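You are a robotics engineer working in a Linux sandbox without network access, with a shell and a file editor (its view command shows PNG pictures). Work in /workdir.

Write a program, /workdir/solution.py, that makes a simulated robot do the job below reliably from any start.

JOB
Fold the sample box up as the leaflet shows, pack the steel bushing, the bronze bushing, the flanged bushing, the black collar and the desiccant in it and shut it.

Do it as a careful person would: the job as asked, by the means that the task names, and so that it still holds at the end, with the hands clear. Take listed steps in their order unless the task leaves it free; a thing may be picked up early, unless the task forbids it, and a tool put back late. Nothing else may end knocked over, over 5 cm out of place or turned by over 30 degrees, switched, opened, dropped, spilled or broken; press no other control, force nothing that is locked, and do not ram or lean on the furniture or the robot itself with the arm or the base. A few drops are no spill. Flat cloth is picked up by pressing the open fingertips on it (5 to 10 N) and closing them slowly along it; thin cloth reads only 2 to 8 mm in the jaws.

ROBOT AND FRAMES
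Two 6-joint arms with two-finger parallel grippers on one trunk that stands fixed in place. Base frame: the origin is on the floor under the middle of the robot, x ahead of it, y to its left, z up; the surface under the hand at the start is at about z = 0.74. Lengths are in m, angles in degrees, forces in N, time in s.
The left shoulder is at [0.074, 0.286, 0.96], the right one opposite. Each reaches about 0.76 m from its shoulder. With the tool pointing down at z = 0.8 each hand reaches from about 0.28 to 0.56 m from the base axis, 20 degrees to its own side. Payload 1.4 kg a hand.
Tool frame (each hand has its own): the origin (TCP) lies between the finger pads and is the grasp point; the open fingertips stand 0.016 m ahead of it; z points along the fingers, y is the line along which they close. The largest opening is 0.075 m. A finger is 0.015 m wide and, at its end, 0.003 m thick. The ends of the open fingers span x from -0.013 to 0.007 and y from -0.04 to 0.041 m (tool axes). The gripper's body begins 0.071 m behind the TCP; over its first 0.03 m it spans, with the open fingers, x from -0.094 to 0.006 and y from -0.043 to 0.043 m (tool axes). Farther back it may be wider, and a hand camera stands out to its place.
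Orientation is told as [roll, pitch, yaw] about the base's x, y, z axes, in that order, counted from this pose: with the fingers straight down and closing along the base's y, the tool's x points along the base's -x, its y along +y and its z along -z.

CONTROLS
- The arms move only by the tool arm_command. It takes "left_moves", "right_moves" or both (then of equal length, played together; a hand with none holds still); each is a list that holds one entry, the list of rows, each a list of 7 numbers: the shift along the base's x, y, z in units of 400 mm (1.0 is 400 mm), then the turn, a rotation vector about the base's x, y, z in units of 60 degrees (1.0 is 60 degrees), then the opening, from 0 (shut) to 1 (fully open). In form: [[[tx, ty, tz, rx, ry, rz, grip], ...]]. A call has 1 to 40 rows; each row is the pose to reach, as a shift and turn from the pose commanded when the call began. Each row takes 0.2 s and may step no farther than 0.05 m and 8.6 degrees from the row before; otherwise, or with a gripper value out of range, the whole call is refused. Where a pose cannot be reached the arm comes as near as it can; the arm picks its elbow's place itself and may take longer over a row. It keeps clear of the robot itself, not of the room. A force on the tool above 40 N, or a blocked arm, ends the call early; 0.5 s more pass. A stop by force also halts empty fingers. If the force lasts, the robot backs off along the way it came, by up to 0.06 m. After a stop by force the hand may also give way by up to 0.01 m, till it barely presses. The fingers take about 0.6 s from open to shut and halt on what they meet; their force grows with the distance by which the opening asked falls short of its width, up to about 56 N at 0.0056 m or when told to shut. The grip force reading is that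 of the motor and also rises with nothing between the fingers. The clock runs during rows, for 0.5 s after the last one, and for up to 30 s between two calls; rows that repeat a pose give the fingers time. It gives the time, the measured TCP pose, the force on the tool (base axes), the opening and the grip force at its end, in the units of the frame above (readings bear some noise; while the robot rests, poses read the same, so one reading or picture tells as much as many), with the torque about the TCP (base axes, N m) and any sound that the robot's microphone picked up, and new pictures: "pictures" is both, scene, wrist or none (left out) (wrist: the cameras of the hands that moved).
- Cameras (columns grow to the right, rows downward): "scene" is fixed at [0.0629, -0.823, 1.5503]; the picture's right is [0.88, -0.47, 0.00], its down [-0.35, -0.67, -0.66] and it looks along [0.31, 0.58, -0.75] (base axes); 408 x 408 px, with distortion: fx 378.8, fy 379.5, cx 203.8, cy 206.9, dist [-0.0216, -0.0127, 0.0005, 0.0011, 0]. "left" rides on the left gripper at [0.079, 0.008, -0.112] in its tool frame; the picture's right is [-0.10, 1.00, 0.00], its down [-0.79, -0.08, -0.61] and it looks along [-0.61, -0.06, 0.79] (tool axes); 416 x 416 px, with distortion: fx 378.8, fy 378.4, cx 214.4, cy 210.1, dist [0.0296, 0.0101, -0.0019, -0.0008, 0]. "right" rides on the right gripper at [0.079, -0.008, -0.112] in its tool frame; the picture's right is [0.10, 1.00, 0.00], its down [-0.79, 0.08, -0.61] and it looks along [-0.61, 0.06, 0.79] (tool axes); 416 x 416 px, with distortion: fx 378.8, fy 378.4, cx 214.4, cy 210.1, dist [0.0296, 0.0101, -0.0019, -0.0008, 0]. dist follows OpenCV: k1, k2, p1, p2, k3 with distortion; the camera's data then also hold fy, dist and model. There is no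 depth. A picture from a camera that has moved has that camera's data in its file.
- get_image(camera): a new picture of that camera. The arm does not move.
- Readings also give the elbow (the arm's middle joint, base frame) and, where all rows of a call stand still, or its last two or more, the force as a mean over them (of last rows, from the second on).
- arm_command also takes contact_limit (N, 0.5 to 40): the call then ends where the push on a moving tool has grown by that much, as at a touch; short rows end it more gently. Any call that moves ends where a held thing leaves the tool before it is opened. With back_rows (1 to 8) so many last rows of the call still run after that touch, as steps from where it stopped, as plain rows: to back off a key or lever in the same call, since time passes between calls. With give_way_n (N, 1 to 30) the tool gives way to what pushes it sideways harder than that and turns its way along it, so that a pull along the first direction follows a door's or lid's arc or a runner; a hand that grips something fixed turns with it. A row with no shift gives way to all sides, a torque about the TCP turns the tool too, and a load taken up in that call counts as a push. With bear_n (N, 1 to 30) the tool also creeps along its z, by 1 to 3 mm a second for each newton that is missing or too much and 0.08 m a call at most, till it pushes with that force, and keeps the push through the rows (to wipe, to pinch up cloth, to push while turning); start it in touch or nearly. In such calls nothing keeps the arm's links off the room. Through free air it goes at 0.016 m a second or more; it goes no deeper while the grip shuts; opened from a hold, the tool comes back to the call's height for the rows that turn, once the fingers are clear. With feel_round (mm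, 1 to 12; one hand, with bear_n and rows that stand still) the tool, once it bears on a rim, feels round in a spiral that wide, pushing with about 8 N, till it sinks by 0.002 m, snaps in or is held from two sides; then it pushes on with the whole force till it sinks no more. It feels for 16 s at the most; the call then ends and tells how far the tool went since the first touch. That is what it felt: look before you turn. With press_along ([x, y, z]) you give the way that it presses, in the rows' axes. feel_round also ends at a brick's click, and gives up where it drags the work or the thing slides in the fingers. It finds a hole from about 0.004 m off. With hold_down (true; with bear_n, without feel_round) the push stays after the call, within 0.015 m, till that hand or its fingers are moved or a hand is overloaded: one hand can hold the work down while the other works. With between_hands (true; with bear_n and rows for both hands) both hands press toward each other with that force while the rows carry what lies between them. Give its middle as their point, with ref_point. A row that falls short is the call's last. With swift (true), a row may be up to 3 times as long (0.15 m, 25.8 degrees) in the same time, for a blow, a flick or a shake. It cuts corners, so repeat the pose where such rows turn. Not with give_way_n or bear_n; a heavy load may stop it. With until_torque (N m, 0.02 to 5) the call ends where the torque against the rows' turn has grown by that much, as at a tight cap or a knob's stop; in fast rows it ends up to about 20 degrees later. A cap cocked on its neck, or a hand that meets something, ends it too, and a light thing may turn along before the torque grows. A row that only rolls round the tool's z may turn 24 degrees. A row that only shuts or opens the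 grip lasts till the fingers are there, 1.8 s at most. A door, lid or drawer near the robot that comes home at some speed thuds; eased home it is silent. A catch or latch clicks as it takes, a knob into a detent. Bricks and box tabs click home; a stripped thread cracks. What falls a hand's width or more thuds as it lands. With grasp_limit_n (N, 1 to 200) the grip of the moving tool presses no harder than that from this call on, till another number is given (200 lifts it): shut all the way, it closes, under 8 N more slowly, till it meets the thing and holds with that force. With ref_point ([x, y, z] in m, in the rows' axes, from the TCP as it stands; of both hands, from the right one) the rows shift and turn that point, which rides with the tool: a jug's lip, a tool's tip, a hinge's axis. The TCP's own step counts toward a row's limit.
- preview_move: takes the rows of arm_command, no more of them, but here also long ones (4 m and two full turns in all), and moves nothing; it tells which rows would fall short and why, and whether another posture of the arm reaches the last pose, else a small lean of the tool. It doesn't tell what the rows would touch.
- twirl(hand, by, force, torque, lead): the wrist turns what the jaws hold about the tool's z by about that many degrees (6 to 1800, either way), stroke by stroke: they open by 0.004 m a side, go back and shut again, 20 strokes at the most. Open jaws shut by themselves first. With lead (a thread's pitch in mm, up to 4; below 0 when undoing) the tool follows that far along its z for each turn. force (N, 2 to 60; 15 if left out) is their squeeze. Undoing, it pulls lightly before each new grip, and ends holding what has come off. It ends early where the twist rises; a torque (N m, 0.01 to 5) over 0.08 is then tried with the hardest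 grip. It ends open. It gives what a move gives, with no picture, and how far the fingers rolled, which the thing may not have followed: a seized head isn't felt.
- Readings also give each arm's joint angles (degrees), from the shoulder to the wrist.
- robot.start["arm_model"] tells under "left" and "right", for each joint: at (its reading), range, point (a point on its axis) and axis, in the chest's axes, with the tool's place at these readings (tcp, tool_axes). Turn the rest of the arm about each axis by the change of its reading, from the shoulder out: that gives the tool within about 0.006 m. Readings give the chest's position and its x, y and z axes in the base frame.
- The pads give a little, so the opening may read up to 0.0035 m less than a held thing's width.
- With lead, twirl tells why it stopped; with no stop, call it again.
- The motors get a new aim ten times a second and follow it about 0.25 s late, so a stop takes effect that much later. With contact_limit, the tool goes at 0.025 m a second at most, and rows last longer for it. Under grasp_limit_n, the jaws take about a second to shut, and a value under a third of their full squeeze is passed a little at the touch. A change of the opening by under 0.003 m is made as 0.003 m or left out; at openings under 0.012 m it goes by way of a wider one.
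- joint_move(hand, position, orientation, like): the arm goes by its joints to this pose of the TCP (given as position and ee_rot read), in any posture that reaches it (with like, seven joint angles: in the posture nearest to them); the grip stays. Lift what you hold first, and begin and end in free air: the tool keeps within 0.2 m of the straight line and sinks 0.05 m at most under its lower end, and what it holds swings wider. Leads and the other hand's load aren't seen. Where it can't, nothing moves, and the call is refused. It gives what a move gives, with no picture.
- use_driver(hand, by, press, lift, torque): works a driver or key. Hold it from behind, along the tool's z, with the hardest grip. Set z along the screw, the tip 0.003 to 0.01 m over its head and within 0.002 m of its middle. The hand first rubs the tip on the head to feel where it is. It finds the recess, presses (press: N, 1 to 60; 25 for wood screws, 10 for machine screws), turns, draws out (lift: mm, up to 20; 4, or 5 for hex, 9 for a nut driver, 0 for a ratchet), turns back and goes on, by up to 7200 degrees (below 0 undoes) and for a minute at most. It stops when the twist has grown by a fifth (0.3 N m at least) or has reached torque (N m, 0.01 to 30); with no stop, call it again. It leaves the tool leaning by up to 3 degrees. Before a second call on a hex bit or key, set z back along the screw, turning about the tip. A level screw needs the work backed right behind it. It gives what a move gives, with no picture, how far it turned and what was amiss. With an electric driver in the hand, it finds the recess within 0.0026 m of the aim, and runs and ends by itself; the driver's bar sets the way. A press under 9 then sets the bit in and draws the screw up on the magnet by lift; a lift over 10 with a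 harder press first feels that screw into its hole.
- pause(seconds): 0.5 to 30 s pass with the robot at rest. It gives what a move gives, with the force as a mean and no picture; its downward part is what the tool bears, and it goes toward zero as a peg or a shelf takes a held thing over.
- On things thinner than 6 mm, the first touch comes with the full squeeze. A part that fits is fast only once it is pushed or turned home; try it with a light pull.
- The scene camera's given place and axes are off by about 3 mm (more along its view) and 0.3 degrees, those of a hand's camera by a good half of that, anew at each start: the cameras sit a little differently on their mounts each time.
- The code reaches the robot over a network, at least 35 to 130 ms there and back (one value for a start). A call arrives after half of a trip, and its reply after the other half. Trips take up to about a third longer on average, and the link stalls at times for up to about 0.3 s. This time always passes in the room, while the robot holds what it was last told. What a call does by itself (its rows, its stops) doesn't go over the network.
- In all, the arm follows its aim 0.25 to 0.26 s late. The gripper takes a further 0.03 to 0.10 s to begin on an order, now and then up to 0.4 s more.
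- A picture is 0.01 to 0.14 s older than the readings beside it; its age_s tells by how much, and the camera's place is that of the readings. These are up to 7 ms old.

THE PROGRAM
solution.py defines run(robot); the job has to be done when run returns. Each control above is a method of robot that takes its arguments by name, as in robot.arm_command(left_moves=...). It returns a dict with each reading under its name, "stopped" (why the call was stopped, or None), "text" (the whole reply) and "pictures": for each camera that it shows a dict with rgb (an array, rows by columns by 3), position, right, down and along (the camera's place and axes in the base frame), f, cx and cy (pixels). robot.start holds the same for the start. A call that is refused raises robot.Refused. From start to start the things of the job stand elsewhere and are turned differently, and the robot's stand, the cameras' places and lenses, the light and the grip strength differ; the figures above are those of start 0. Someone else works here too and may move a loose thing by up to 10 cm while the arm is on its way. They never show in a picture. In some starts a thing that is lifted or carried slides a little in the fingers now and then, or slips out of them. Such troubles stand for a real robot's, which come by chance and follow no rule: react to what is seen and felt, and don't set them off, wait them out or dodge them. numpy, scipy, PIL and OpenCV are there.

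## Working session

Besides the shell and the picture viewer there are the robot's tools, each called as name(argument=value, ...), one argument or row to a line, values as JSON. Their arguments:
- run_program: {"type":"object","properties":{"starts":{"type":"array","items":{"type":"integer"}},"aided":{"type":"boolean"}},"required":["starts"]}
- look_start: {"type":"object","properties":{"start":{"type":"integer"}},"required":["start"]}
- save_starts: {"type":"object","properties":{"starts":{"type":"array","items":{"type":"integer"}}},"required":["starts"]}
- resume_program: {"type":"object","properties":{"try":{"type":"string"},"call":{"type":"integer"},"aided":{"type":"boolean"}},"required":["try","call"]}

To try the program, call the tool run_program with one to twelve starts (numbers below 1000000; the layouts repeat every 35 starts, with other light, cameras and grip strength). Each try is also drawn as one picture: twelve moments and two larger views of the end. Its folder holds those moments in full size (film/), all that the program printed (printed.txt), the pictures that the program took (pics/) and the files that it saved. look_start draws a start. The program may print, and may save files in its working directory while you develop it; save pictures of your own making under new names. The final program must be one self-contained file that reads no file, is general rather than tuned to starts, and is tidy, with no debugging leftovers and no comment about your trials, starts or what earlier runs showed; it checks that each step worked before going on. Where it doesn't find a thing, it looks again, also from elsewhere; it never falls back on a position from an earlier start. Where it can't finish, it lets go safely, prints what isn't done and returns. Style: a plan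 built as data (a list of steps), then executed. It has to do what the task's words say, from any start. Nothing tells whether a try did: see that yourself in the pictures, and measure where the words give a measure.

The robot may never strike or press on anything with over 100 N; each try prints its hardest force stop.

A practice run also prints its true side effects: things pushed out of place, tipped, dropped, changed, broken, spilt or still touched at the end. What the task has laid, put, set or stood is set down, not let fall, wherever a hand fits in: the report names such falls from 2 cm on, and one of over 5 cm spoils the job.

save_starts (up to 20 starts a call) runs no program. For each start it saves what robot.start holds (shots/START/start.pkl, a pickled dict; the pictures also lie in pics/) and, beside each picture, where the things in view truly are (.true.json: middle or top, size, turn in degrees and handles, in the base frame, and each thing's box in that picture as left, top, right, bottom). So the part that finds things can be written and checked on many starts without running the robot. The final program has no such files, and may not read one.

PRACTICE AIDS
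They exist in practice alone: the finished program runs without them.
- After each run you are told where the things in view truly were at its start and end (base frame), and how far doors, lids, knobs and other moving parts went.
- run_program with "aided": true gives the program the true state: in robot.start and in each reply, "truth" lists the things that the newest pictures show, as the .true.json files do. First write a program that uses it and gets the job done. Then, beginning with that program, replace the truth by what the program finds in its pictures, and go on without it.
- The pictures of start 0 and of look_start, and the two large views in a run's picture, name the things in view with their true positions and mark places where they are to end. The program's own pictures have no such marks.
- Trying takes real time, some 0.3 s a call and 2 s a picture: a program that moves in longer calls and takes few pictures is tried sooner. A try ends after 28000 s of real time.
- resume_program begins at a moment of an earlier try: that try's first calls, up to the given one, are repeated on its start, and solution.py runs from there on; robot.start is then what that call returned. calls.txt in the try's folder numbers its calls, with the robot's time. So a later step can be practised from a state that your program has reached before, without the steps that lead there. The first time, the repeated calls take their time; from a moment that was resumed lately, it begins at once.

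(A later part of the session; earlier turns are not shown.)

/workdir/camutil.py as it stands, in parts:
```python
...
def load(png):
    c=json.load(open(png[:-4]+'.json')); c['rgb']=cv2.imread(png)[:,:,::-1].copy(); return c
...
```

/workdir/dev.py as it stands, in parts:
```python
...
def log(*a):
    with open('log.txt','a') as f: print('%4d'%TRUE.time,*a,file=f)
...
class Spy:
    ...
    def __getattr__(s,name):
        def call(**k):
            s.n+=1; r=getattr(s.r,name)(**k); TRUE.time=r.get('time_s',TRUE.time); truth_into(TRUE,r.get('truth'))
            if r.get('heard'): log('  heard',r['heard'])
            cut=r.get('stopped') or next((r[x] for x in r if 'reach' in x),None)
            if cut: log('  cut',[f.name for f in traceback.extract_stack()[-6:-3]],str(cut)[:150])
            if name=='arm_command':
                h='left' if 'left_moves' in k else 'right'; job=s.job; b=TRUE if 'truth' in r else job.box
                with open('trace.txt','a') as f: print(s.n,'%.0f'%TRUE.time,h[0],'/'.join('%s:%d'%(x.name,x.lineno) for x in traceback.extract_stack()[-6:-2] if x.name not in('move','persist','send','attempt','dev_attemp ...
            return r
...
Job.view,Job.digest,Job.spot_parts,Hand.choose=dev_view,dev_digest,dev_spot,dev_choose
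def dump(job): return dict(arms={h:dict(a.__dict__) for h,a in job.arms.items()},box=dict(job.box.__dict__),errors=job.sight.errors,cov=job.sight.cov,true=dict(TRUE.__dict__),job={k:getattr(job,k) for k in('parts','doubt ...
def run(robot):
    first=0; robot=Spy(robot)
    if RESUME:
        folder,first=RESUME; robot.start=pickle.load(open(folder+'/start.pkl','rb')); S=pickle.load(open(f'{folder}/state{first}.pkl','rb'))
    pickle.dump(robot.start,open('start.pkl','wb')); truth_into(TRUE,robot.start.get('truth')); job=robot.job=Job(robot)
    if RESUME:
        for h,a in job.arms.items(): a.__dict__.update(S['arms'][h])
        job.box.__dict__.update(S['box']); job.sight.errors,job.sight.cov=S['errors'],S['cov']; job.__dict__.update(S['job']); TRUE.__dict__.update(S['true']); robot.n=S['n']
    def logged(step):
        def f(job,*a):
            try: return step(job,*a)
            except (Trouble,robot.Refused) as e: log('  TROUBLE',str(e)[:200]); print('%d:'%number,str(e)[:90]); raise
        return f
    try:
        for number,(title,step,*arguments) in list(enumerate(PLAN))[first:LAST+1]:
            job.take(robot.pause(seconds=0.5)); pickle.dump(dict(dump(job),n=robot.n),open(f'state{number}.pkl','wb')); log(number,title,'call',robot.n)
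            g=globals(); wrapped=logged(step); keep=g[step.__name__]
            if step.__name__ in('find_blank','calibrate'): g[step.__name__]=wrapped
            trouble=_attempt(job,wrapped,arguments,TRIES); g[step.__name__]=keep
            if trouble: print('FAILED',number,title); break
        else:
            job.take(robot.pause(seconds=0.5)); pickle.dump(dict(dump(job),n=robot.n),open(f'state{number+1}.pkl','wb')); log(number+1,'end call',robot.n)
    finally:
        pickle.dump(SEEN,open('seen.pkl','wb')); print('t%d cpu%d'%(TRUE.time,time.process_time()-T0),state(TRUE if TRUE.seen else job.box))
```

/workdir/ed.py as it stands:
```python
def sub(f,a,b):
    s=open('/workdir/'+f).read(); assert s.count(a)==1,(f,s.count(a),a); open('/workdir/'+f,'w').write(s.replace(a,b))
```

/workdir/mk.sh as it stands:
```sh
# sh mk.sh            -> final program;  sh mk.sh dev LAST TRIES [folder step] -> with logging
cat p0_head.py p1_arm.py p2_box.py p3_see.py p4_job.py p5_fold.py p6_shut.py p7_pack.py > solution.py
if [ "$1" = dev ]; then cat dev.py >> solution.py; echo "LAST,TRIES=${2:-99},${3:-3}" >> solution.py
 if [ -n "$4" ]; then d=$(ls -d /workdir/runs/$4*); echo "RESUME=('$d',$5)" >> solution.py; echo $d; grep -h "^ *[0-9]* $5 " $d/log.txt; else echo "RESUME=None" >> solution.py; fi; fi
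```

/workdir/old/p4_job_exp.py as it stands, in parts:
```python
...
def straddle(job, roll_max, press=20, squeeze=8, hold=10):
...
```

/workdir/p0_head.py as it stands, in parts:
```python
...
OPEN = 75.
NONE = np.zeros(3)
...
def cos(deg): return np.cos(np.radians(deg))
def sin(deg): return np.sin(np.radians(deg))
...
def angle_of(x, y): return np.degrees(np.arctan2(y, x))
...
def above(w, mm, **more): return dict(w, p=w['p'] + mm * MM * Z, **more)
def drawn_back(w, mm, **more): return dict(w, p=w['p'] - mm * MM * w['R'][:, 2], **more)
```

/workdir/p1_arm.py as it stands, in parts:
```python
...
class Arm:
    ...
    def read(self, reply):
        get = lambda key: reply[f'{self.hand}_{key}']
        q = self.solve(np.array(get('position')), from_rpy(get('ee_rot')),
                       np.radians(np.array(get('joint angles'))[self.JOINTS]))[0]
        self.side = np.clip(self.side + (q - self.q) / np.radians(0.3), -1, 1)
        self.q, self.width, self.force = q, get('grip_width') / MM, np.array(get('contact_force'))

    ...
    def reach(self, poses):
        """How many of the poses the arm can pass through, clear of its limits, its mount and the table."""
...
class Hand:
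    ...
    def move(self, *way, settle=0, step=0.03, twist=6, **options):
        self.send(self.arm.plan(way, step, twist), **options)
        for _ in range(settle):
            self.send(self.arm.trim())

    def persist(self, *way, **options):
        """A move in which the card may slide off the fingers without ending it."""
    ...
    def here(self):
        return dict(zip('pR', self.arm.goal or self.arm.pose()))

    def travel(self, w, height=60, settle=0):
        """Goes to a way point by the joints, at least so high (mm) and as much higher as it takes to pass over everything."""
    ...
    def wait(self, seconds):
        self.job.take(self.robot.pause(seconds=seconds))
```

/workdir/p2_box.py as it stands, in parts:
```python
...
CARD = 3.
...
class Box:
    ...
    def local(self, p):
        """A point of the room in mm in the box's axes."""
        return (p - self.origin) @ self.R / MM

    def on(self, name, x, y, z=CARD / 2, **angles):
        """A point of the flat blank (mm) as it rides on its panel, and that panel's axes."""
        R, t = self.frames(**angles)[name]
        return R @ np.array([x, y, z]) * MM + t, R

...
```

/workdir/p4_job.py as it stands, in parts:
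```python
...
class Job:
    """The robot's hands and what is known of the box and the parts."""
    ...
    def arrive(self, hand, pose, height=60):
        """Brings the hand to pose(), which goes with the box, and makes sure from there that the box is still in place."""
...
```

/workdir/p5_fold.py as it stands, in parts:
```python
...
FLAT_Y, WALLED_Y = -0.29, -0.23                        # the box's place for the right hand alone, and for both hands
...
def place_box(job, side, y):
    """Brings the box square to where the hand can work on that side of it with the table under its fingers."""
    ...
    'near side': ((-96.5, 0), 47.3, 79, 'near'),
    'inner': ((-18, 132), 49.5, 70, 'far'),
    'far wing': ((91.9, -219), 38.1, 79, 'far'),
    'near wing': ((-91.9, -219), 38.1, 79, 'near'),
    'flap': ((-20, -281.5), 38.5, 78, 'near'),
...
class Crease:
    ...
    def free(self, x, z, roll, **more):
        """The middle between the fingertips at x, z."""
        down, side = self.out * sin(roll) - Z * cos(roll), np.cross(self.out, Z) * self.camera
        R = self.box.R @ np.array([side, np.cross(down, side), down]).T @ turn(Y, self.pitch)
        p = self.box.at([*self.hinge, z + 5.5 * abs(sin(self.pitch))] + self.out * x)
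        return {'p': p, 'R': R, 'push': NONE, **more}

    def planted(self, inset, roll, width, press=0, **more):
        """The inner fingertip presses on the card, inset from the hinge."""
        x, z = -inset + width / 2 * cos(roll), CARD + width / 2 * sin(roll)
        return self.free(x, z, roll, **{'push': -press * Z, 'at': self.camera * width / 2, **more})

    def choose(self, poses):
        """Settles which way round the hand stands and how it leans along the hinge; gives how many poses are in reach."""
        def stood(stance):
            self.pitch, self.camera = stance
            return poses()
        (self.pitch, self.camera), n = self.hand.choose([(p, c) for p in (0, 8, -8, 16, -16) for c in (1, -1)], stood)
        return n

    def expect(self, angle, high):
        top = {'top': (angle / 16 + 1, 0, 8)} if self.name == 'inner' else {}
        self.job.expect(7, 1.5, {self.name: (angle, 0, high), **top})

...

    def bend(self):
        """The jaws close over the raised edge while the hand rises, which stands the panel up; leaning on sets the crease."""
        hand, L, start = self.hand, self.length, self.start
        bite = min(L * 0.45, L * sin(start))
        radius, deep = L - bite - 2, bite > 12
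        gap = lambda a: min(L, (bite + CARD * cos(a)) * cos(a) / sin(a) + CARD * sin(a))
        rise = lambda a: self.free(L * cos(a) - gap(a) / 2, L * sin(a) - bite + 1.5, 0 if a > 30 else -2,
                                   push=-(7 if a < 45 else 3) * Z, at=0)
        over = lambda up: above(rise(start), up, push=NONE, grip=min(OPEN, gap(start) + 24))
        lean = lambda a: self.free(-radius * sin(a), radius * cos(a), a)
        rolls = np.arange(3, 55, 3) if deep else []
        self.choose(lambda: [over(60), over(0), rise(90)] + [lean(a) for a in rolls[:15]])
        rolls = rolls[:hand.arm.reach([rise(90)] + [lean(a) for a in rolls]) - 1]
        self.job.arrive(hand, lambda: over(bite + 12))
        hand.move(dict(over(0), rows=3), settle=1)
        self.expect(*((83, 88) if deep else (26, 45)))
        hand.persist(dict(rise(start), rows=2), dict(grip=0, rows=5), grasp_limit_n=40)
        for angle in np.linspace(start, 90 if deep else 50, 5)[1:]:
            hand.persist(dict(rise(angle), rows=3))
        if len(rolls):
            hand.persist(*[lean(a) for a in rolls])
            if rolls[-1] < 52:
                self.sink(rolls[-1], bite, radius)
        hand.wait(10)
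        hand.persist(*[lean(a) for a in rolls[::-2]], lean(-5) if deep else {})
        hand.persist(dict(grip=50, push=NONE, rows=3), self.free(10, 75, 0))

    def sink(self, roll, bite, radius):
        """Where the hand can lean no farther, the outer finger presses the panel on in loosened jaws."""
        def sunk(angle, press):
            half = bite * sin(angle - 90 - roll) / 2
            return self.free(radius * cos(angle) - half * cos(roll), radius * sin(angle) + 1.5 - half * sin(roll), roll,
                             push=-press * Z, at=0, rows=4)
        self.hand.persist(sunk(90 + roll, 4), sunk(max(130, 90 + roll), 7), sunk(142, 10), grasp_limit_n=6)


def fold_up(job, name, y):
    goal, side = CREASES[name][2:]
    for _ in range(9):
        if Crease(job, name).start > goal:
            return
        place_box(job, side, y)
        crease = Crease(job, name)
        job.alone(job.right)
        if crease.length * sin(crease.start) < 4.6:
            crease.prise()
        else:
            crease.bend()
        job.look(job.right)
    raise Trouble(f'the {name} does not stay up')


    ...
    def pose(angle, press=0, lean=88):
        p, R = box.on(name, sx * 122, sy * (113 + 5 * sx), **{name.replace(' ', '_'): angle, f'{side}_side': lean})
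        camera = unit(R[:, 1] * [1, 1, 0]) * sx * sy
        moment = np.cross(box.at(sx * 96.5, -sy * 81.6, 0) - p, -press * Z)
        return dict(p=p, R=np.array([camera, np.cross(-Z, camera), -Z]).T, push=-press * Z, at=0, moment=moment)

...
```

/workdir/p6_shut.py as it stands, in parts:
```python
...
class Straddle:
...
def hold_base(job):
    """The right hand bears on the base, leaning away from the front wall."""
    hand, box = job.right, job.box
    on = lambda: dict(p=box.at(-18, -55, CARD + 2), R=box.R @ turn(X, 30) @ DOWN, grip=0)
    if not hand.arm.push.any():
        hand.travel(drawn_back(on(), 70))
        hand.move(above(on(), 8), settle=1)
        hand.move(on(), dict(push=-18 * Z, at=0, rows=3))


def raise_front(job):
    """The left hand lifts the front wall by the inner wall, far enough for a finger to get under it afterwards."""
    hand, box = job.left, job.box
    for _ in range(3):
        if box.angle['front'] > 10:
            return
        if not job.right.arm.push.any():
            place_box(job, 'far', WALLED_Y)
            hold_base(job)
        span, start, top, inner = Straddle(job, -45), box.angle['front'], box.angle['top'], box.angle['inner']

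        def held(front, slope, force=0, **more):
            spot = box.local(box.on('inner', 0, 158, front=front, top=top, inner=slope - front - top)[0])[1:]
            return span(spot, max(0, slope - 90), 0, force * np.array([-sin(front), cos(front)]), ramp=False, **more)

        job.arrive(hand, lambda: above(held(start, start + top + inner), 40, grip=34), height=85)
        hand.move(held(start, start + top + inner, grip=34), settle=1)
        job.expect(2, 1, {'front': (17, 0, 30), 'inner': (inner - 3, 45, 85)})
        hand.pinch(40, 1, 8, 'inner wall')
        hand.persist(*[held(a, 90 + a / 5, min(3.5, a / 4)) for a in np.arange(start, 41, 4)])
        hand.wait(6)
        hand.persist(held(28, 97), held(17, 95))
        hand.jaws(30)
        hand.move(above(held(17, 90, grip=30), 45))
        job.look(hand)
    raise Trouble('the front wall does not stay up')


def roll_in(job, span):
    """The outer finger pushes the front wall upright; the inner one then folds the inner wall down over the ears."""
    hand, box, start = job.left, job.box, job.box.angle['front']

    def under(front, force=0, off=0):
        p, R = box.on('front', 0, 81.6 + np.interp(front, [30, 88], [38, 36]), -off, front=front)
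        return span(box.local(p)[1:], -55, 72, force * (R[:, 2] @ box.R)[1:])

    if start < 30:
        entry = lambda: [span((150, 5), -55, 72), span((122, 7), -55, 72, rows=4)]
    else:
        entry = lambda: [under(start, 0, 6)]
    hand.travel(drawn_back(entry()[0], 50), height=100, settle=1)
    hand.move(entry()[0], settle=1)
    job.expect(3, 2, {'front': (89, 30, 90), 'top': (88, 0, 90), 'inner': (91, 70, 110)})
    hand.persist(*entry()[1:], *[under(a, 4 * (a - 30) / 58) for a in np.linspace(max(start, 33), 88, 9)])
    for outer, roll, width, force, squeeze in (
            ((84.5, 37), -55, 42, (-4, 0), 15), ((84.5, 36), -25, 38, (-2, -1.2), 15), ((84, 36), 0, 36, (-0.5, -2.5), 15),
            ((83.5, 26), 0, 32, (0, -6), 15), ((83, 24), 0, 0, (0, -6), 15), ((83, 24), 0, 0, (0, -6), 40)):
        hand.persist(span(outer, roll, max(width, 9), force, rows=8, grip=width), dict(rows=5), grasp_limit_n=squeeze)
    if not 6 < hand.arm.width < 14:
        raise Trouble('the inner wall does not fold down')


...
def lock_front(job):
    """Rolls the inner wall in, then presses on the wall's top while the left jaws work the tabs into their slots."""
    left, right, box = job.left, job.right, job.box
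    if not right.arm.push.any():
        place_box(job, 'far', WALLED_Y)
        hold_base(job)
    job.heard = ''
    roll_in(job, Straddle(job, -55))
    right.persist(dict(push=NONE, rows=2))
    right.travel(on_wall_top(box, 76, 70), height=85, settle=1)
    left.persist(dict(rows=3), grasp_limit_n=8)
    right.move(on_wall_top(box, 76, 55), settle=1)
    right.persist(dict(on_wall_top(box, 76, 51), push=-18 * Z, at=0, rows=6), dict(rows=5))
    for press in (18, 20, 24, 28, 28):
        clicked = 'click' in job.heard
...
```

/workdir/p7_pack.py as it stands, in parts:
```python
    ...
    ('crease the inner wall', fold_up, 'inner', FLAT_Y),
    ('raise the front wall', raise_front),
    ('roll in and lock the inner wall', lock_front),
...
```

```bash
cd /workdir && python3 - <<'E'
from ed import sub
sub('p5_fold.py',"""    'inner': ((-18, 132), 49.5, 70, 'far'),
""","""    'inner': ((-18, 132), 49.5, 70, 'far'),
    'front': ((-12, 81.6), 55.3, 28, 'far'),
""")
s=open('p5_fold.py').read()
a=s.index("    def bend(self):"); b=s.index("    def sink(")
s=s[:a]+'''    def straddle(self, inset=10, press=20):
        """Like prise for the front wall, which the outer finger takes by the foot of the standing inner wall."""
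        hand, box, L, start = self.hand, self.box, self.length, self.start
        level = -3 if start < 5 else -1.5

        def lifted(angle):
            corner, up = np.array([inset + L * cos(angle), L * sin(angle)]), L * sin(start)
            width = np.sqrt(corner @ corner - up ** 2)
            push = -press * (Z + 0.15 * box.R @ self.out)
            return self.planted(inset, angle_of(*corner) - angle_of(width, up) + level, width, push=push, rows=3)

        def over(up):
            edge = box.local(box.on('inner', 0, 185, 0)[0])[1] - self.hinge[1]
            return above(self.planted(min(inset, 68 - edge) if up > 20 else inset, 0, OPEN, grip=OPEN), up)

        angles = np.arange(start, 26 if start < 5 else 80, 4)
        angles = angles[:self.choose(lambda: [over(85)] + [lifted(a) for a in angles]) - 1]
        self.job.arrive(hand, lambda: over(80), height=90)
        hand.move(over(30), above(self.planted(inset, level, OPEN), 10), settle=1)
        self.job.expect(8, 2, {'front': (0.6 * (angles[-1] - 10), 0, 50), 'inner': (box.angle['inner'], 60, 85)})
        hand.move(above(self.planted(inset, level, OPEN, rows=3), 2), dict(push=-press * Z, at=self.camera * OPEN / 4, rows=3))
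        hand.persist(dict(p=lifted(start)['p'], grip=0, rows=3), dict(rows=4), grasp_limit_n=8)
        hand.persist(*[lifted(a) for a in angles])
        hand.wait(10)
        rest = max(start, 0.64 * (angles[-1] - 10)) + 3
        hand.persist(*[lifted(a) for a in np.linspace(angles[-1], rest, 4)])
        hand.persist(dict(push=NONE, rows=2), above(hand.here(), 3, grip=OPEN, rows=4), above(self.planted(inset, 0, OPEN), 95))

    def bend(self):
        """The jaws close over the raised edge while the hand rises, which stands the panel up; leaning on sets the crease."""
        hand, L, start = self.hand, self.length, self.start
        bite = min(L * 0.45, L * sin(start))
        radius, deep = L - bite - 2, bite > 12
        gap = lambda a: min(L, (bite + CARD * cos(a)) * cos(a) / sin(a) + CARD * sin(a))
        rise = lambda a: self.free(L * cos(a) - gap(a) / 2, L * sin(a) - bite + 1.5, 0 if a > 30 else -2,
                                   push=-np.interp(a, [35, 50], [7, 3]) * Z, at=0)
        over = lambda up: above(rise(start), up, push=NONE, grip=min(OPEN, gap(start) + 24))
        lean = lambda a: self.free(-radius * sin(a), radius * cos(a), a, push=-(9 if self.name == 'inner' else 3) * Z, at=0)
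        rolls = np.arange(3, 55, 3) if deep else []
        self.choose(lambda: [over(60), over(0), rise(90)] + [lean(a) for a in rolls[:15]])
        self.job.arrive(hand, lambda: over(bite + 12))
        hand.move(dict(over(0), rows=3), settle=1)
        self.expect(*((83, 88) if deep else (26, 55)))
        hand.persist(dict(rise(start), rows=2), dict(grip=0, rows=5), grasp_limit_n=40)
        for angle in np.linspace(start, 90 if deep else 50, 5)[1:]:
            if hand.arm.width > 4.5:
                hand.persist(dict(rise(angle), rows=3))
        if deep:
            radius = np.clip(self.box.local(hand.arm.pose()[0])[2] - 2, 8, radius + 4)
            rolls = rolls[:max(1, hand.arm.reach([lean(a) for a in rolls]))]
            hand.persist(dict(lean(0), rows=3), *[lean(a) for a in rolls])
            if rolls[-1] < 52:
                self.sink(rolls[-1], L - radius, radius)
        hand.wait(10)
        hand.persist(*[lean(a) for a in rolls[::-2]], lean(-5) if deep else {})
        hand.persist(dict(grip=50, push=NONE, rows=3), self.free(10, 75, 0))

'''+s[b:]
open('p5_fold.py','w').write(s)
sub('p5_fold.py',"sunk(max(130, 90 + roll), 7), sunk(142, 10)","sunk(max(132, 90 + roll), 8), sunk(147, 12)")
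sub('p5_fold.py',"""        if crease.length * sin(crease.start) < 4.6:
""","""        if name == 'front':
            crease.straddle()
        elif crease.length * sin(crease.start) < 4.6:
""")
sub('p5_fold.py',"{'top': (angle / 16 + 1, 0, 8)}","{'top': (angle / 16 + 1, 0, 18)}")
s=open('p6_shut.py').read()
a=s.index("def raise_front("); b=s.index("def roll_in(")
s=s[:a]+s[b:]
a=s.index("    if start < 30:"); b=s.index("    for outer, roll, width, force, squeeze in (")
s=s[:a]+'''    hand.travel(drawn_back(under(start, 0, 6), 50), height=100, settle=1)
    hand.move(under(start, 0, 6), settle=1)
    job.expect(3, 2, {'front': (89, 30, 90), 'top': (88, 0, 90), 'inner': (91, 70, 110)})
    hand.persist(*[under(a, 4 * (a - start) / (89 - start)) for a in np.linspace(start, 88, 9)])
'''+s[b:]
s=s.replace("""    if not hand.arm.push.any():
        hand.travel(drawn_back(on(), 70))
        hand.move(above(on(), 8), settle=1)
        hand.move(on(), dict(push=-18 * Z, at=0, rows=3))
""","""    job.arrive(hand, lambda: drawn_back(on(), 70))
    hand.move(above(on(), 8), settle=1)
    hand.move(on(), dict(push=-18 * Z, at=0, rows=3))
""").replace("""    if not right.arm.push.any():
        place_box(job, 'far', WALLED_Y)
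        hold_base(job)
""","""    place_box(job, 'far', WALLED_Y)
    hold_base(job)
""")
open('p6_shut.py','w').write(s)
sub('p7_pack.py',"('raise the front wall', raise_front),","('raise the front wall', fold_up, 'front', FLAT_Y),")
sub('dev.py',"def dump(job)","""_take=Job.take; JOINT=[]
def dev_take(job,reply):
    r=_take(job,reply)
    JOINT.append((job.robot.n,[f.name for f in traceback.extract_stack()[-5:-1]],{h:dict(aim=a.aim.copy(),q=a.q.copy(),wanted=getattr(a,'wanted',a.q).copy(),side=a.side.copy(),push=a.push.copy(),tip=job.box.local(a.pose()[0]),goal=job.box.local(a.goal[0]) if a.goal else None,offset=a.offset.copy()) for h,a in job.arms.items()})); return r
Job.take=dev_take
def dump(job)""")
sub('dev.py',"pickle.dump(SEEN,open('seen.pkl','wb'));","pickle.dump(SEEN,open('seen.pkl','wb')); pickle.dump(JOINT,open('joint.pkl','wb'));")
sub('dev.py',"'/'.join('%s:%d'%(x.name,x.lineno) for x in traceback.extract_stack()[-6:-2] if x.name not in('move','persist','send','attempt','dev_attempt','run'))","'/'.join('%s:%d'%(x.name,x.lineno) for x in [y for y in traceback.extract_stack()[-7:-2] if y.name not in('move','persist','send','attempt','f','run','fold_up')][-2:])")
E
python3 dry.py 18 3 | cut -c1-150; sh mk.sh dev 13 1
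```

```text
18 done t1197 n517 p70 cpu11
   reach (8, 1) 17 18
   carry black collar right 44 [ 0.36 -0.06] True
3 done t1196 n541 p72 cpu12
```

run_program(
  starts=[3,8],
  aided=true,
)

```text
start 3: the program ran to its end; ended at 488 s after 215 calls; force stops 1, the hardest at 40 N; side effects: none; picture: runs/081_start3/film.png
truly, at the start (base frame, m): sample box middle [0.475, -0.254, 0.741], turned -177.0 degrees; steel bushing middle [0.459, 0.195, 0.75], turned -119.0 degrees; sample box inside top [0.475, -0.256, 0.743], turned -177.0 degrees; bronze bushing middle [0.541, 0.221, 0.75], turned 93.0 degrees; flanged bushing middle [0.418, 0.116, 0.75], turned -21.0 degrees; black collar middle [0.676, -0.057, 0.748], turned -53.0 degrees; desiccant middle [0.6, 0.054, 0.75], turned -130.0 degrees; sample box right front ear middle [0.35, -0.152, 0.741], turned to -0.0 degrees (shut 90.0, open 0.0); sample box right side middle [0.355, -0.26, 0.741], turned to 0.0 degrees (shut 90.0, open 0.0); sample box front wall middle [0.47, -0.149, 0.741], turned to -0.0 degrees (shut 90.0, open 0.0); sample box wall top middle [0.469, -0.122, 0.741], turned to -0.0 degrees (shut 90.0, open 0.0); sample box inner wall middle [0.468, -0.096, 0.741], turned to 0.0 degrees (shut 90.0, open 0.0); sample box right back ear middle [0.36, -0.364, 0.741], turned to 0.0 degrees (shut 90.0, open 0.0); sample box back wall middle [0.48, -0.359, 0.741], turned to -0.0 degrees (shut 90.0, open 0.0); sample box left front ear middle [0.59, -0.141, 0.741], turned to -0.0 degrees (shut 90.0, open 0.0); sample box left side middle [0.595, -0.248, 0.741], turned to 0.0 degrees (shut 90.0, open 0.0)
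truly, at the end (base frame, m): sample box middle [0.431, -0.291, 0.741], turned 180.0 degrees; steel bushing middle [0.459, 0.195, 0.75], turned -119.0 degrees; sample box inside top [0.431, -0.292, 0.743], turned 180.0 degrees; bronze bushing middle [0.541, 0.221, 0.75], turned 93.0 degrees; flanged bushing middle [0.418, 0.116, 0.75], turned -21.0 degrees; black collar middle [0.676, -0.057, 0.748], turned -53.0 degrees; desiccant middle [0.6, 0.054, 0.75], turned -130.0 degrees; sample box right back ear middle [0.312, -0.395, 0.749], turned to 0.2 degrees (shut 90.0, open 0.0); sample box right lid wing middle [0.32, -0.499, 0.742], turned to 0.1 degrees (shut 90.0, open 0.0); sample box right side middle [0.312, -0.291, 0.749], turned to 19.6 degrees (shut 90.0, open 0.0); sample box back wall middle [0.431, -0.396, 0.742], turned to 0.0 degrees (shut 90.0, open 0.0); sample box lid middle [0.43, -0.496, 0.742], turned to -0.0 degrees (shut 90.0, open 0.0); sample box left back ear middle [0.53, -0.396, 0.765], turned to -1.1 degrees (shut 90.0, open 0.0); sample box lid flap middle [0.43, -0.592, 0.742], turned to 0.0 degrees (shut 90.0, open 0.0); sample box right front ear middle [0.312, -0.183, 0.749], turned to 0.0 degrees (shut 90.0, open 0.0); sample box left side middle [0.53, -0.291, 0.765], turned to 84.2 degrees (shut 90.0, open 0.0)
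truly, parts that move: sample box right front ear turns from 90 (shut) to 0 (open) degrees: -0 at the start, -0.1 to 0.1 on the way, 0 at the end; sample box right side turns from 90 (shut) to 0 (open) degrees: 0 at the start, 0 to 40.2 on the way, 19.6 at the end; sample box front wall turns from 90 (shut) to 0 (open) degrees: -0 at the start, -0 to 1.1 on the way, 1 at the end; sample box wall top turns from 90 (shut) to 0 (open) degrees: -0 at the start, -0.1 to -0 on the way, -0.1 at the end; sample box inner wall turns from 90 (shut) to 0 (open) degrees: 0 at the start, -0.1 to 0 on the way, -0.1 at the end; sample box right back ear turns from 90 (shut) to 0 (open) degrees: 0 at the start, 0 to 0.3 on the way, 0.2 at the end; sample box back wall turns from 90 (shut) to 0 (open) degrees: -0 at the start, -0 to 0.2 on the way, 0 at the end; sample box left front ear turns from 90 (shut) to 0 (open) degrees: -0 at the start, -13.3 to 0.1 on the way, -1 at the end
6: stopped in row 3 (right hand): the force on the tool passed its limit at 40 N (the reading
FAILED 6 fold up the near side
t488 cpu14 |431 -291 0.0 0| ns=20 fs=84

start 8: the program ran to its end; ended at 154 s after 75 calls; force stops 1, the hardest at 40 N; side effects: none; picture: runs/081_start8/film.png
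truly, at the start (base frame, m): sample box middle [0.463, -0.286, 0.741], turned 158.0 degrees; steel bushing middle [0.562, -0.028, 0.75], turned -143.0 degrees; sample box inside top [0.463, -0.288, 0.743], turned 158.0 degrees; bronze bushing middle [0.392, 0.102, 0.75], turned -161.0 degrees; flanged bushing middle [0.7, 0.034, 0.75], turned -60.0 degrees; black collar middle [0.444, -0.042, 0.748], turned -108.0 degrees; desiccant middle [0.401, 0.033, 0.75], turned 35.0 degrees; sample box right side middle [0.352, -0.241, 0.741], turned to 0.0 degrees (shut 90.0, open 0.0); sample box right back ear middle [0.313, -0.338, 0.741], turned to 0.0 degrees (shut 90.0, open 0.0); sample box back wall middle [0.423, -0.384, 0.741], turned to -0.0 degrees (shut 90.0, open 0.0); sample box right front ear middle [0.393, -0.142, 0.741], turned to -0.0 degrees (shut 90.0, open 0.0); sample box right lid wing middle [0.282, -0.438, 0.741], turned to 0.0 degrees (shut 90.0, open 0.0); sample box front wall middle [0.503, -0.189, 0.741], turned to -0.0 degrees (shut 90.0, open 0.0); sample box wall top middle [0.513, -0.164, 0.741], turned to -0.0 degrees (shut 90.0, open 0.0); sample box lid middle [0.386, -0.476, 0.741], turned to -0.0 degrees (shut 90.0, open 0.0); sample box inner wall middle [0.523, -0.14, 0.741], turned to -0.0 degrees (shut 90.0, open 0.0)
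truly, at the end (base frame, m): sample box middle [0.391, -0.285, 0.741], turned 171.0 degrees; steel bushing middle [0.562, -0.028, 0.75], turned -143.0 degrees; sample box inside top [0.39, -0.287, 0.743], turned 171.0 degrees; bronze bushing middle [0.392, 0.102, 0.75], turned -161.0 degrees; flanged bushing middle [0.7, 0.034, 0.75], turned -60.0 degrees; black collar middle [0.444, -0.042, 0.748], turned -108.0 degrees; desiccant middle [0.401, 0.033, 0.75], turned 35.0 degrees; sample box right back ear middle [0.256, -0.37, 0.742], turned to 0.3 degrees (shut 90.0, open 0.0); sample box right lid wing middle [0.251, -0.474, 0.742], turned to 0.0 degrees (shut 90.0, open 0.0); sample box back wall middle [0.375, -0.389, 0.741], turned to 0.0 degrees (shut 90.0, open 0.0); sample box lid middle [0.36, -0.488, 0.741], turned to -0.0 degrees (shut 90.0, open 0.0); sample box right side middle [0.272, -0.267, 0.742], turned to 0.2 degrees (shut 90.0, open 0.0); sample box lid flap middle [0.345, -0.582, 0.741], turned to 0.0 degrees (shut 90.0, open 0.0); sample box left lid wing middle [0.468, -0.508, 0.742], turned to 0.1 degrees (shut 90.0, open 0.0); sample box left back ear middle [0.494, -0.407, 0.742], turned to 0.2 degrees (shut 90.0, open 0.0); sample box left side middle [0.509, -0.303, 0.742], turned to 0.3 degrees (shut 90.0, open 0.0)
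truly, parts that move: sample box right side turns from 90 (shut) to 0 (open) degrees: 0 at the start, 0 to 0.2 on the way, 0.2 at the end; sample box right back ear turns from 90 (shut) to 0 (open) degrees: 0 at the start, 0 to 0.3 on the way, 0.3 at the end; sample box back wall turns from 90 (shut) to 0 (open) degrees: -0 at the start, -0 to 0.1 on the way, 0 at the end; sample box right front ear turns from 90 (shut) to 0 (open) degrees: -0 at the start, -0 to -0 on the way, 0 at the end; sample box right lid wing turns from 90 (shut) to 0 (open) degrees: 0 at the start, 0 to 0 on the way, 0 at the end; sample box front wall turns from 90 (shut) to 0 (open) degrees: -0 at the start, -0 to -0 on the way, 0 at the end; sample box wall top turns from 90 (shut) to 0 (open) degrees: -0 at the start, -0 to -0 on the way, 0 at the end; sample box lid turns from 90 (shut) to 0 (open) degrees: -0 at the start, -0 to -0 on the way, -0 at the end
2: stopped in row 4 (right hand): the force on the tool passed its limit at 40 N (the reading
FAILED 2 square the blank
t153 cpu5 |391 -285 -8.9 0|
```

```bash
cd /workdir && cat > lg.sh <<'E'
# sh lg.sh folderprefix : log without routine single views
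for d in /workdir/runs/$1*; do echo == $d | sed 's/.*runs.//'; grep -v "see#[0-9]* [rls]1 mis0.0[0-9]  d" $d/log.txt | cut -c1-${2:-130}; done
E
cat > tr.sh <<'E'
# sh tr.sh folder from to
awk -v a=$2 -v b=$3 '$1>=a && $1<=b' /workdir/runs/$1*/trace.txt | grep -v "view_from\|park" | cut -c1-${4:-120}
E
sh lg.sh 081; sh tr.sh 081_start8 30 70; sh tr.sh 081_start3 204 211
```

```text
081_start3
   1 0 find the blank call 1
   9 1 calibrate the right hand call 7
  52   see#0 r8 mis0.01  d4,-3,-0.0
  53 2 square the blank call 24
  84   see#3 r2 mis0.01  d4,-2,0.1
  85 3 calibrate the left hand call 39
 123   see#4 l8 mis0.02  d3,-2,0.6
 125 4 find the parts call 57
 128   parts#5 l1 steel:0,4 bronz:-1,3 flang:-1,3 black:- desic:-3,6
 132   parts#6 l2 steel:0,4 bronz:-1,3 flang:-1,3 black:- desic:-3,6
 135   parts#7 l3 steel:0,4 bronz:-1,3 flang:-1,3 black:-9,11 desic:-3,6
 139   parts#8 l4 steel:0,4 bronz:-11,6 flang:-1,3 black:-9,11 desic:-3,6
 141 5 fold up the far side call 66
 177   see#10 r2 mis0.01  d4,0,0.8 at 387,-281,2 fs=3~1/4
 227   see#12 r2 mis0.00  d4,-1,0.9 at 382,-281,2 fs=4~1/5
 267   see#14 r2 mis0.00  d4,0,0.8 at 380,-281,3 fs=6~1/7
 315   see#16 r2 mis0.00  d4,1,0.7 at 367,-283,4 fs=24~2/26
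 345   see#19 r2 mis0.01  d4,-1,0.3
 386   see#21 r2 mis0.01  d7,1,0.2 at 399,-291,0 fs=87~1/85
 387 6 fold up the near side call 169
 410   see#23 r2 mis0.01  d5,0,0.6 at 418,-290,0 fs=86~1/85
 463   see#25 r2 mis0.00  d5,-1,-0.0 at 421,-291,0 ns=18~2/17
 463   reach (0, 1) 16 18
 480   cut ['fold_up', 'bend', 'persist'] stopped in row 3 (right hand): the force on the tool passed its limit at 40 N (the readi
 480   TROUBLE stopped in row 3 (right hand): the force on the tool passed its limit at 40 N (the readings are from after the stop
081_start8
   1 0 find the blank call 1
   8 1 calibrate the right hand call 7
  57   see#0 r8 mis0.01  d6,-7,0.1
  58 2 square the blank call 25
  90   see#3 r2 mis0.01  d6,-6,0.1
 114   see#6 r2 mis0.01  d6,-7,0.0
 139   see#9 r2 mis0.01  d6,-7,-0.1
 148   cut ['f', 'place_box', 'drag'] stopped in row 4 (right hand): the force on the tool passed its limit at 40 N (the readings 
 148   TROUBLE stopped in row 4 (right hand): the force on the tool passed its limit at 40 N (the readings are from after the stop
30 66 r place_box:994/drag:962 [-34 -46  23] w75 [ 0 -1  2] |463 -286 -22.2 0| 
31 67 r place_box:994/drag:962 [-25 -44  26] w75 [-4  0  1] |463 -286 -22.2 0| 
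32 70 r place_box:994/drag:963 [-110  -87   19] w75 [7 0 9] |384 -281 -13.5 0| 
33 72 r place_box:994/drag:964 [-83 -79 110] w75 [ 0  0 -2] |383 -281 -13.5 0| 
40 96 r arrive:874/travel:259 [-36 -46  46] w75 [-1 -1  0] |383 -281 -13.5 0| 
41 97 r arrive:874/travel:259 [-26 -43  47] w75 [-1  0 -2] |383 -281 -13.5 0| 
43 98 r drag:959/arrive:880 [-23 -43  49] w75 [ 0 -1  0] |383 -281 -13.5 0| 
44 99 r place_box:994/drag:962 [-36 -44  25] w75 [ 1 -2  1] |383 -281 -13.5 0| 
45 100 r place_box:994/drag:962 [-26 -44  24] w75 [-2  0  1] |383 -281 -13.5 0| 
46 102 r place_box:994/drag:963 [ -6 -51  18] w75 [-6  2 12] |392 -288 -10.5 0| 
47 104 r place_box:994/drag:964 [ -8 -51 110] w75 [-1  1 -2] |392 -288 -10.3 0| 
53 121 r arrive:874/travel:259 [-35 -45  47] w75 [0 2 0] |392 -288 -10.3 0| 
54 122 r arrive:874/travel:259 [-26 -46  47] w75 [ 0  0 -2] |392 -288 -10.3 0| 
56 122 r drag:959/arrive:880 [-24 -47  48] w75 [ 1  1 -2] |392 -288 -10.3 0| 
57 123 r place_box:994/drag:962 [-33 -49  23] w75 [0 0 0] |392 -288 -10.3 0| 
58 124 r place_box:994/drag:962 [-21 -46  26] w75 [ 0  0 -3] |392 -288 -10.3 0| 
59 126 r place_box:994/drag:963 [-31 -39  18] w75 [-6 -3 15] |391 -285 -8.5 0| 
60 128 r place_box:994/drag:964 [-21 -40 111] w75 [ 0  0 -1] |391 -285 -8.5 0| 
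66 144 r arrive:874/travel:259 [-33 -45  48] w75 [0 0 1] |391 -285 -8.5 0| 
67 145 r arrive:874/travel:259 [-25 -45  47] w75 [ 1  0 -3] |391 -285 -8.5 0| 
69 146 r drag:959/arrive:880 [-23 -46  49] w75 [0 0 2] |391 -285 -8.5 0| 
70 147 r place_box:994/drag:962 [-34 -47  23] w75 [0 0 2] |391 -285 -8.5 0| 
205 473 r arrive:874/travel:259 [-120    0   77] w72 [ 4 -2 -1] |421 -291 -0.6 0| ns=17 fs=85
206 474 r arrive:874/travel:259 [-133    1   41] w72 [0 0 0] |421 -291 -0.6 0| ns=17 fs=85
207 475 r arrive:874/travel:259 [-113    0   46] w72 [-1  0 -2] |421 -291 -0.6 0| ns=17 fs=85
209 476 r bend:1112/arrive:880 [-111    1   48] w72 [-1  1 -1] |421 -291 -0.6 0| ns=17 fs=85
210 477 r bend:1113 [-129    3   17] w72 [-1  1  6] |421 -291 -0.6 0| ns=17 fs=85
211 478 r bend:1113 [-119    0   18] w72 [-3  1  1] |422 -291 -0.8 0| ns=17 fs=85
```

```bash
cd /workdir && cat > t20.py <<'E'
import pickle,sys,glob,numpy as np
np.set_printoptions(precision=2,suppress=True,linewidth=200)
J=pickle.load(open(glob.glob(f'runs/{sys.argv[1]}*/joint.pkl')[0],'rb')); h=sys.argv[4] if len(sys.argv)>4 else 'right'
D=np.degrees; last=None
for n,st,d in J:
    a=d[h]
    if int(sys.argv[2])<=n<=int(sys.argv[3]) and last is not None and (a['aim']!=last['aim']).any():
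        print(n,'dq',D(a['q']-last['q']).round(1),'lead',D(a['aim']-a['q']),'err',D(a['q']-a['wanted']),'tip',(a['tip']-a['goal']).round() if a['goal'] is not None else '')
    last=a
E
python3 t20.py 081_start8 40 70 | cut -c1-190;  python3 t20.py 081_start3 205 212 | cut -c1-190; grep -h "cut" runs/081*/log.txt | cut -c40-
```

```text
40 dq [ 41.    3.4  11.4 -20.3  21.4 117.3] lead [ 0.39  1.03  0.28 -1.69  0.67  0.97] err [0.18 0.43 0.62 0.49 0.38 0.18] tip [-8. -2. -3.]
41 dq [ 0.1 -0.3 -0.3 -1.5 -0.5  0.4] lead [ 0.14 -1.49 -1.2  -0.86 -0.67  0.73] err [ 0.23  0.15  0.3  -1.03 -0.08  0.54] tip [ 1.  0. -2.]
43 dq [ 0.  -0.3 -0.2 -0.2 -0.2  0. ] lead [ 0.34  0.21 -0.11  0.04 -0.3   0.61] err [ 0.23 -0.14  0.06 -1.24 -0.26  0.54] tip [ 4.  1. -0.]
44 dq [-0.1  3.7  1.9 -2.9 -0.2  0. ] lead [ 0.4   1.46  0.13 -1.83 -0.62  0.58] err [ 0.17 -0.    0.77  0.63 -0.43  0.57] tip [-9. -0. -1.]
45 dq [-0.   0.1 -0.6 -1.6  0.3 -0.4] lead [ 0.23  0.6  -1.05 -1.07  0.91 -0.7 ] err [ 0.14  0.13  0.15 -0.96 -0.16  0.15] tip [ 2.  1. -1.]
46 dq [  0.3   3.1  -4.1  -0.1   0.3 -13.6] lead [ 0.04  2.93 -0.98 -7.7   2.47 -3.1 ] err [-0.13  0.26 -0.32 -1.67  0.19  1.01] tip [ 8. -0. -1.]
47 dq [  0.4 -11.8  -6.3  18.2   0.2  -1.8] lead [ 0.3  -1.17 -0.78  2.4   0.67 -0.37] err [ 0.27 -0.29 -0.12 -1.2   0.38 -0.78] tip [ 8. -0.  1.]
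49 dq [-30.6  -0.6  -1.3   3.8  -0.9 101. ] lead [-0.41 -1.17 -0.88  0.65 -0.55  0.52] err [-0.16 -0.29 -0.02  0.55 -0.5   0.63] tip [0. 2. 2.]
51 dq [ 70.1  12.5 -15.1  10.1  21.6  17. ] lead [-0.07  1.13 -1.07  0.91  0.9   0.48] err [0.64 0.33 0.17 0.29 0.15 0.67] tip [-3.  1. -2.]
53 dq [ -41.7   -4.8   22.9  -24.7  -21.6 -107.1] lead [-0.33  1.33  0.05 -1.48 -0.56 -0.94] err [-0.24  0.13  0.85  0.28 -0.49 -0.21] tip [-9.  1. -3.]
54 dq [-0.  -0.1 -0.3 -1.6  0.4 -0.4] lead [-0.16 -1.51 -1.49 -0.34  0.86 -0.07] err [-0.25  0.05  0.59 -1.34 -0.11 -0.61] tip [ 1.  0. -3.]
56 dq [-0.  -0.3 -0.2 -0.   0.2 -0. ] lead [-0.31 -1.24 -0.29  0.16  0.15 -0.53] err [-0.26 -0.22  0.4  -1.36  0.13 -0.62] tip [ 3. -0. -1.]
57 dq [-0.   3.9  1.3 -3.1  0.3 -0. ] lead [-0.28  1.2   0.37 -1.35  0.59 -0.49] err [-0.29  0.26  0.53  0.15  0.46 -0.66] tip [-6. -2. -2.]
58 dq [ 0.1 -0.2 -1.  -0.8 -0.5  0.7] lead [-0.2  -1.44 -0.39 -0.94 -0.66  0.55] err [-0.23  0.1  -0.51 -0.61 -0.09  0.  ] tip [ 5. -0.  1.]
59 dq [ 2.2  1.   1.1 -0.6 -0.4 -7.4] lead [ 1.57  3.32  0.1  -7.1  -6.49 -2.29] err [ 0.24  0.13  0.5  -0.14 -0.52  2.44] tip [-5.  3. -2.]
60 dq [  0.1 -12.   -7.1  16.7  -0.   -3. ] lead [ 0.23 -0.89 -0.89  2.43 -0.5  -0.58] err [ 0.34 -0.57 -0.01 -1.23 -0.55 -0.57] tip [7. 2. 2.]
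62 dq [ 39.8  11.6 -15.9  13.9  21.9 117.2] lead [ 0.29  1.21 -0.92  0.64  0.69  0.68] err [0.28 0.25 0.02 0.56 0.36 0.47] tip [-1. -2. -1.]
64 dq [-70.3 -11.1  13.7 -10.9 -21.6 -18.2] lead [ 0.06 -1.2   0.3  -0.49 -0.73 -0.41] err [-0.63 -0.26  0.6  -0.71 -0.32 -0.74] tip [-2. -1. -1.]
66 dq [ 29.4   7.1   7.8 -13.2   0.6 -89.8] lead [ 0.4   1.24  0.54 -1.97  0.51 -0.85] err [ 0.17  0.22  0.36  0.77  0.24 -0.3 ] tip [-7. -1. -1.]
67 dq [ 0.  -0.2  0.2 -2.1  0.  -0.2] lead [ 0.15 -1.36 -1.41 -0.9   0.21 -0.18] err [ 0.22  0.02  0.51 -1.28  0.29 -0.55] tip [ 1. -1. -2.]
69 dq [-0.  -0.6  0.1 -0.4  0.2 -0.1] lead [ 0.35  1.04  0.33  0.46  0.6  -0.5 ] err [ 0.22 -0.54  0.57 -1.66  0.45 -0.65] tip [ 4. -1. -0.]
70 dq [-0.1  4.4  1.2 -2.5  0.1 -0.1] lead [ 0.41  1.03  0.37 -1.62  0.49 -0.44] err [ 0.16  0.43  0.53  0.42  0.56 -0.71] tip [-8. -2. -3.]
205 dq [  3.4 -23.3  40.2 -27.6  20.1 178.4] lead [ 0.52 -0.9   0.61 -0.5   0.55  1.4 ] err [ -0.18  -4.05  -5.21   9.01  -1.   -13.96] tip [ 0. -1. 32.]
206 dq [ 0.4  4.6  5.7 -7.5  1.7 14. ] lead [ 0.4   0.92  0.44 -2.71  0.37  1.12] err [0.17 0.54 0.46 1.51 0.68 0.03] tip [-13.  -0.  -3.]
207 dq [-0.  -0.8 -0.5 -3.2 -0.7  0.4] lead [ 0.23 -1.06 -0.85 -1.18 -0.73  0.96] err [ 0.14 -0.28 -0.05 -1.73 -0.02  0.46] tip [ 8. -2.  1.]
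209 dq [-0.2 -0.2 -0.3  0.  -0.5 -0.9] lead [ 0.01 -0.31 -0.58  0.72 -0.54 -0.99] err [-0.   -0.48 -0.32 -1.7  -0.51 -0.16] tip [11. -0.  3.]
210 dq [ 0.1  6.4  2.3 -4.9 -0.  -0.5] lead [ 0.01  1.46  0.38 -2.02 -0.53 -0.44] err [ 0.05 -0.    0.52  0.82 -0.52 -0.71] tip [-8.  2. -1.]
211 dq [-0.1  0.  -0.6 -1.5  0.5  0.2] lead [ 0.07  0.7  -0.82 -1.54  0.79  1.08] err [-0.01  0.03 -0.08 -0.68 -0.04 -0.53] tip [ 3. -0.  0.]
212 dq [-0.2 -0.  -0.6  0.5  0.4 -0.1] lead [ 0.21  2.57  0.49 -0.88  2.07  0.05] err [-0.17  0.01 -0.69 -0.2   0.34 -0.6 ] tip [ 7. -2.  2.]
'] stopped in row 3 (right hand): the force on the tool passed its limit at 40 N (the readings are from after the stop); the commanded pose is now the me
topped in row 4 (right hand): the force on the tool passed its limit at 40 N (the readings are from after the stop); the commanded pose is now the me
```

```bash
cd /workdir && sh tr.sh 081_start8 71 72; sh tr.sh 081_start3 212 213; tail -6 runs/081_start8/calls.txt | cut -c1-420; python3 t20.py 081_start8 71 71 | cut -c1-190; awk '{print $NF}' /dev/null; sh tr.sh 081_start3 66 169 | grep "prise\|bend\|sink" | grep -v arrive | cut -c1-100
```

```text
71 148 r place_box:994/drag:962 [-25 -45  23] w75 [-1 -1 -3] |391 -285 -8.5 0| 
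72 149 r place_box:994/drag:963 [-26 -45  19] w75 [0 1 4] |391 -285 -8.7 0| 
212 480 r bend:1115 [-116   -2   19] w36 [1 0 4] |431 -291 0.0 0| ns=24 fs=84
213 482 r let_go:921 [-118   -4   17] w52 [-4  1  1] |431 -291 0.0 0| ns=20 fs=84
70 146.9 s arm_command
71 147.6 s arm_command
72 148.9 s arm_command
73 150.2 s arm_command
74 151.4 s arm_command
75 153.6 s arm_command
71 dq [ 0.  -0.1 -0.4 -1.3 -0.4  0.3] lead [ 0.18 -1.65 -1.01 -0.96 -0.92  0.93] err [ 0.19  0.31  0.11 -0.87  0.17 -0.38] tip [ 1. -1. -2.]
72 152 r prise:1061 [115  -3  26] w61 [0 0 1] |389 -281 2.5 0| 
73 153 r prise:1061 [116  -1  22] w61 [ 5  0 -2] |389 -281 2.5 0| 
74 154 r prise:1061 [115  -1  26] w61 [ 0  0 -2] |389 -281 2.5 0| 
75 156 r prise:1063 [113   1  12] w61 [-2  0 26] |389 -281 2.5 0| 
76 157 r prise:1064 [112   2  14] w53 [ 4  1 20] |390 -281 2.4 0| 
77 161 r prise:1066 [106   2  19] w52 [ 6  0 15] |390 -281 2.4 0| fs=15
78 165 r prise:1066 [101   2  19] w42 [ 3  0 12] |388 -281 2.6 0| fs=4
79 168 r prise:1069 [129  -3  80] w75 [-7  0  0] |387 -281 2.7 0| fs=4
88 186 r prise:1061 [114  -1  26] w60 [0 0 2] |387 -281 2.7 0| fs=4
89 187 r prise:1061 [112  -1  24] w60 [-6  0  1] |387 -281 2.7 0| fs=4
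90 188 r prise:1061 [113  -1  25] w60 [ 3  1 -2] |387 -281 2.7 0| fs=4
91 189 r prise:1063 [113   0  13] w60 [-5 -1 26] |387 -281 2.7 0| fs=4
92 191 r prise:1064 [111   1  13] w52 [ 3  0 22] |389 -281 2.7 0| fs=4
93 195 r prise:1066 [105   0  19] w51 [ 5 -1 15] |389 -281 2.7 0| fs=16
94 198 r prise:1066 [101   0  19] w44 [ 5  0 13] |387 -281 2.7 0| fs=5
95 202 r prise:1066 [99  0 21] w44 [6 0 9] |387 -281 2.7 0| fs=5
96 206 r prise:1066 [97  0 22] w44 [6 0 7] |386 -281 2.6 0| fs=5
97 210 r prise:1066 [93  0 23] w44 [5 0 6] |384 -282 2.7 0| fs=5
98 214 r prise:1066 [89  0 23] w44 [ 5 -1  6] |382 -282 3.0 0| fs=5
99 216 r prise:1069 [135  -2  82] w75 [-5  0  2] |382 -282 2.8 0| fs=5
108 238 r prise:1061 [113  -6  25] w63 [1 2 1] |382 -282 2.8 0| fs=5
109 238 r prise:1061 [116  -4  25] w63 [ 4  2 -2] |382 -282 2.8 0| fs=5
110 239 r prise:1061 [112  -4  25] w63 [-1  0 -2] |382 -282 2.8 0| fs=5
111 241 r prise:1063 [113  -3  13] w63 [-3  1 27] |382 -282 3.0 0| fs=5
112 243 r prise:1064 [111  -2  14] w53 [ 4  1 21] |385 -282 2.8 0| fs=5
113 246 r prise:1066 [105  -1  19] w53 [ 5  0 16] |384 -282 2.7 0| fs=16
114 250 r prise:1066 [103  -1  20] w52 [ 6 -1 13] |384 -282 2.7 0| fs=23
115 254 r prise:1066 [97  0 20] w41 [5 0 9] |382 -282 2.9 0| fs=7
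116 256 r prise:1069 [136  -2  82] w75 [-5  0  2] |381 -282 3.0 0| fs=7
125 278 r bend:1113 [112  -6  16] w72 [1 1 3] |381 -282 3.0 0| fs=7
126 279 r bend:1113 [111  -5  16] w72 [-6 -1  2] |381 -282 3.0 0| fs=7
127 286 r bend:1115 [117  -5  24] w21 [ 1  0 14] |376 -282 3.2 0| fs=21
128 287 r bend:1118 [119  -5  27] w17 [-4  1  9] |376 -282 3.2 0| fs=24
129 289 r bend:1118 [119  -5  31] w14 [2 1 4] |375 -282 3.2 0| fs=28
130 291 r bend:1118 [117  -3  35] w13 [3 0 3] |375 -282 3.2 0| fs=34
131 292 r bend:1118 [111  -2  41] w9 [5 1 1] |372 -283 3.6 0| fs=44
133 304 r bend:1126 [108  -2  45] w7 [4 0 2] |372 -283 3.6 0| fs=51
134 305 r bend:1127 [101   1  92] w50 [ 5  0 -1] |367 -284 4.1 0| fs=26
157 352 r bend:1113 [106  -1  16] w71 [-2  0  3] |386 -290 1.1 0| fs=26
158 353 r bend:1113 [106  -1  16] w71 [-6  0  3] |386 -290 1.1 0| fs=26
159 356 r bend:1115 [93  0 32] w2 [-1  2 20] |384 -291 1.3 0| fs=83
160 361 r bend:1122 [68 -1 17] w2 [1 2 8] |388 -294 1.6 0| fs=140 ffe=-4 fbe=-4
161 364 r bend:1124/sink:1135 [61 -2 13] w3 [ 0 -1 14] |385 -295 1.6 0| fs=141 ffe=-10 fbe=-10
163 379 r bend:1126 [103  -3  34] w3 [-5  0  5] |399 -292 0.5 0| fs=88
164 380 r bend:1127 [99 -4 90] w50 [ 0 -1 -1] |399 -292 0.5 0| fs=85
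```

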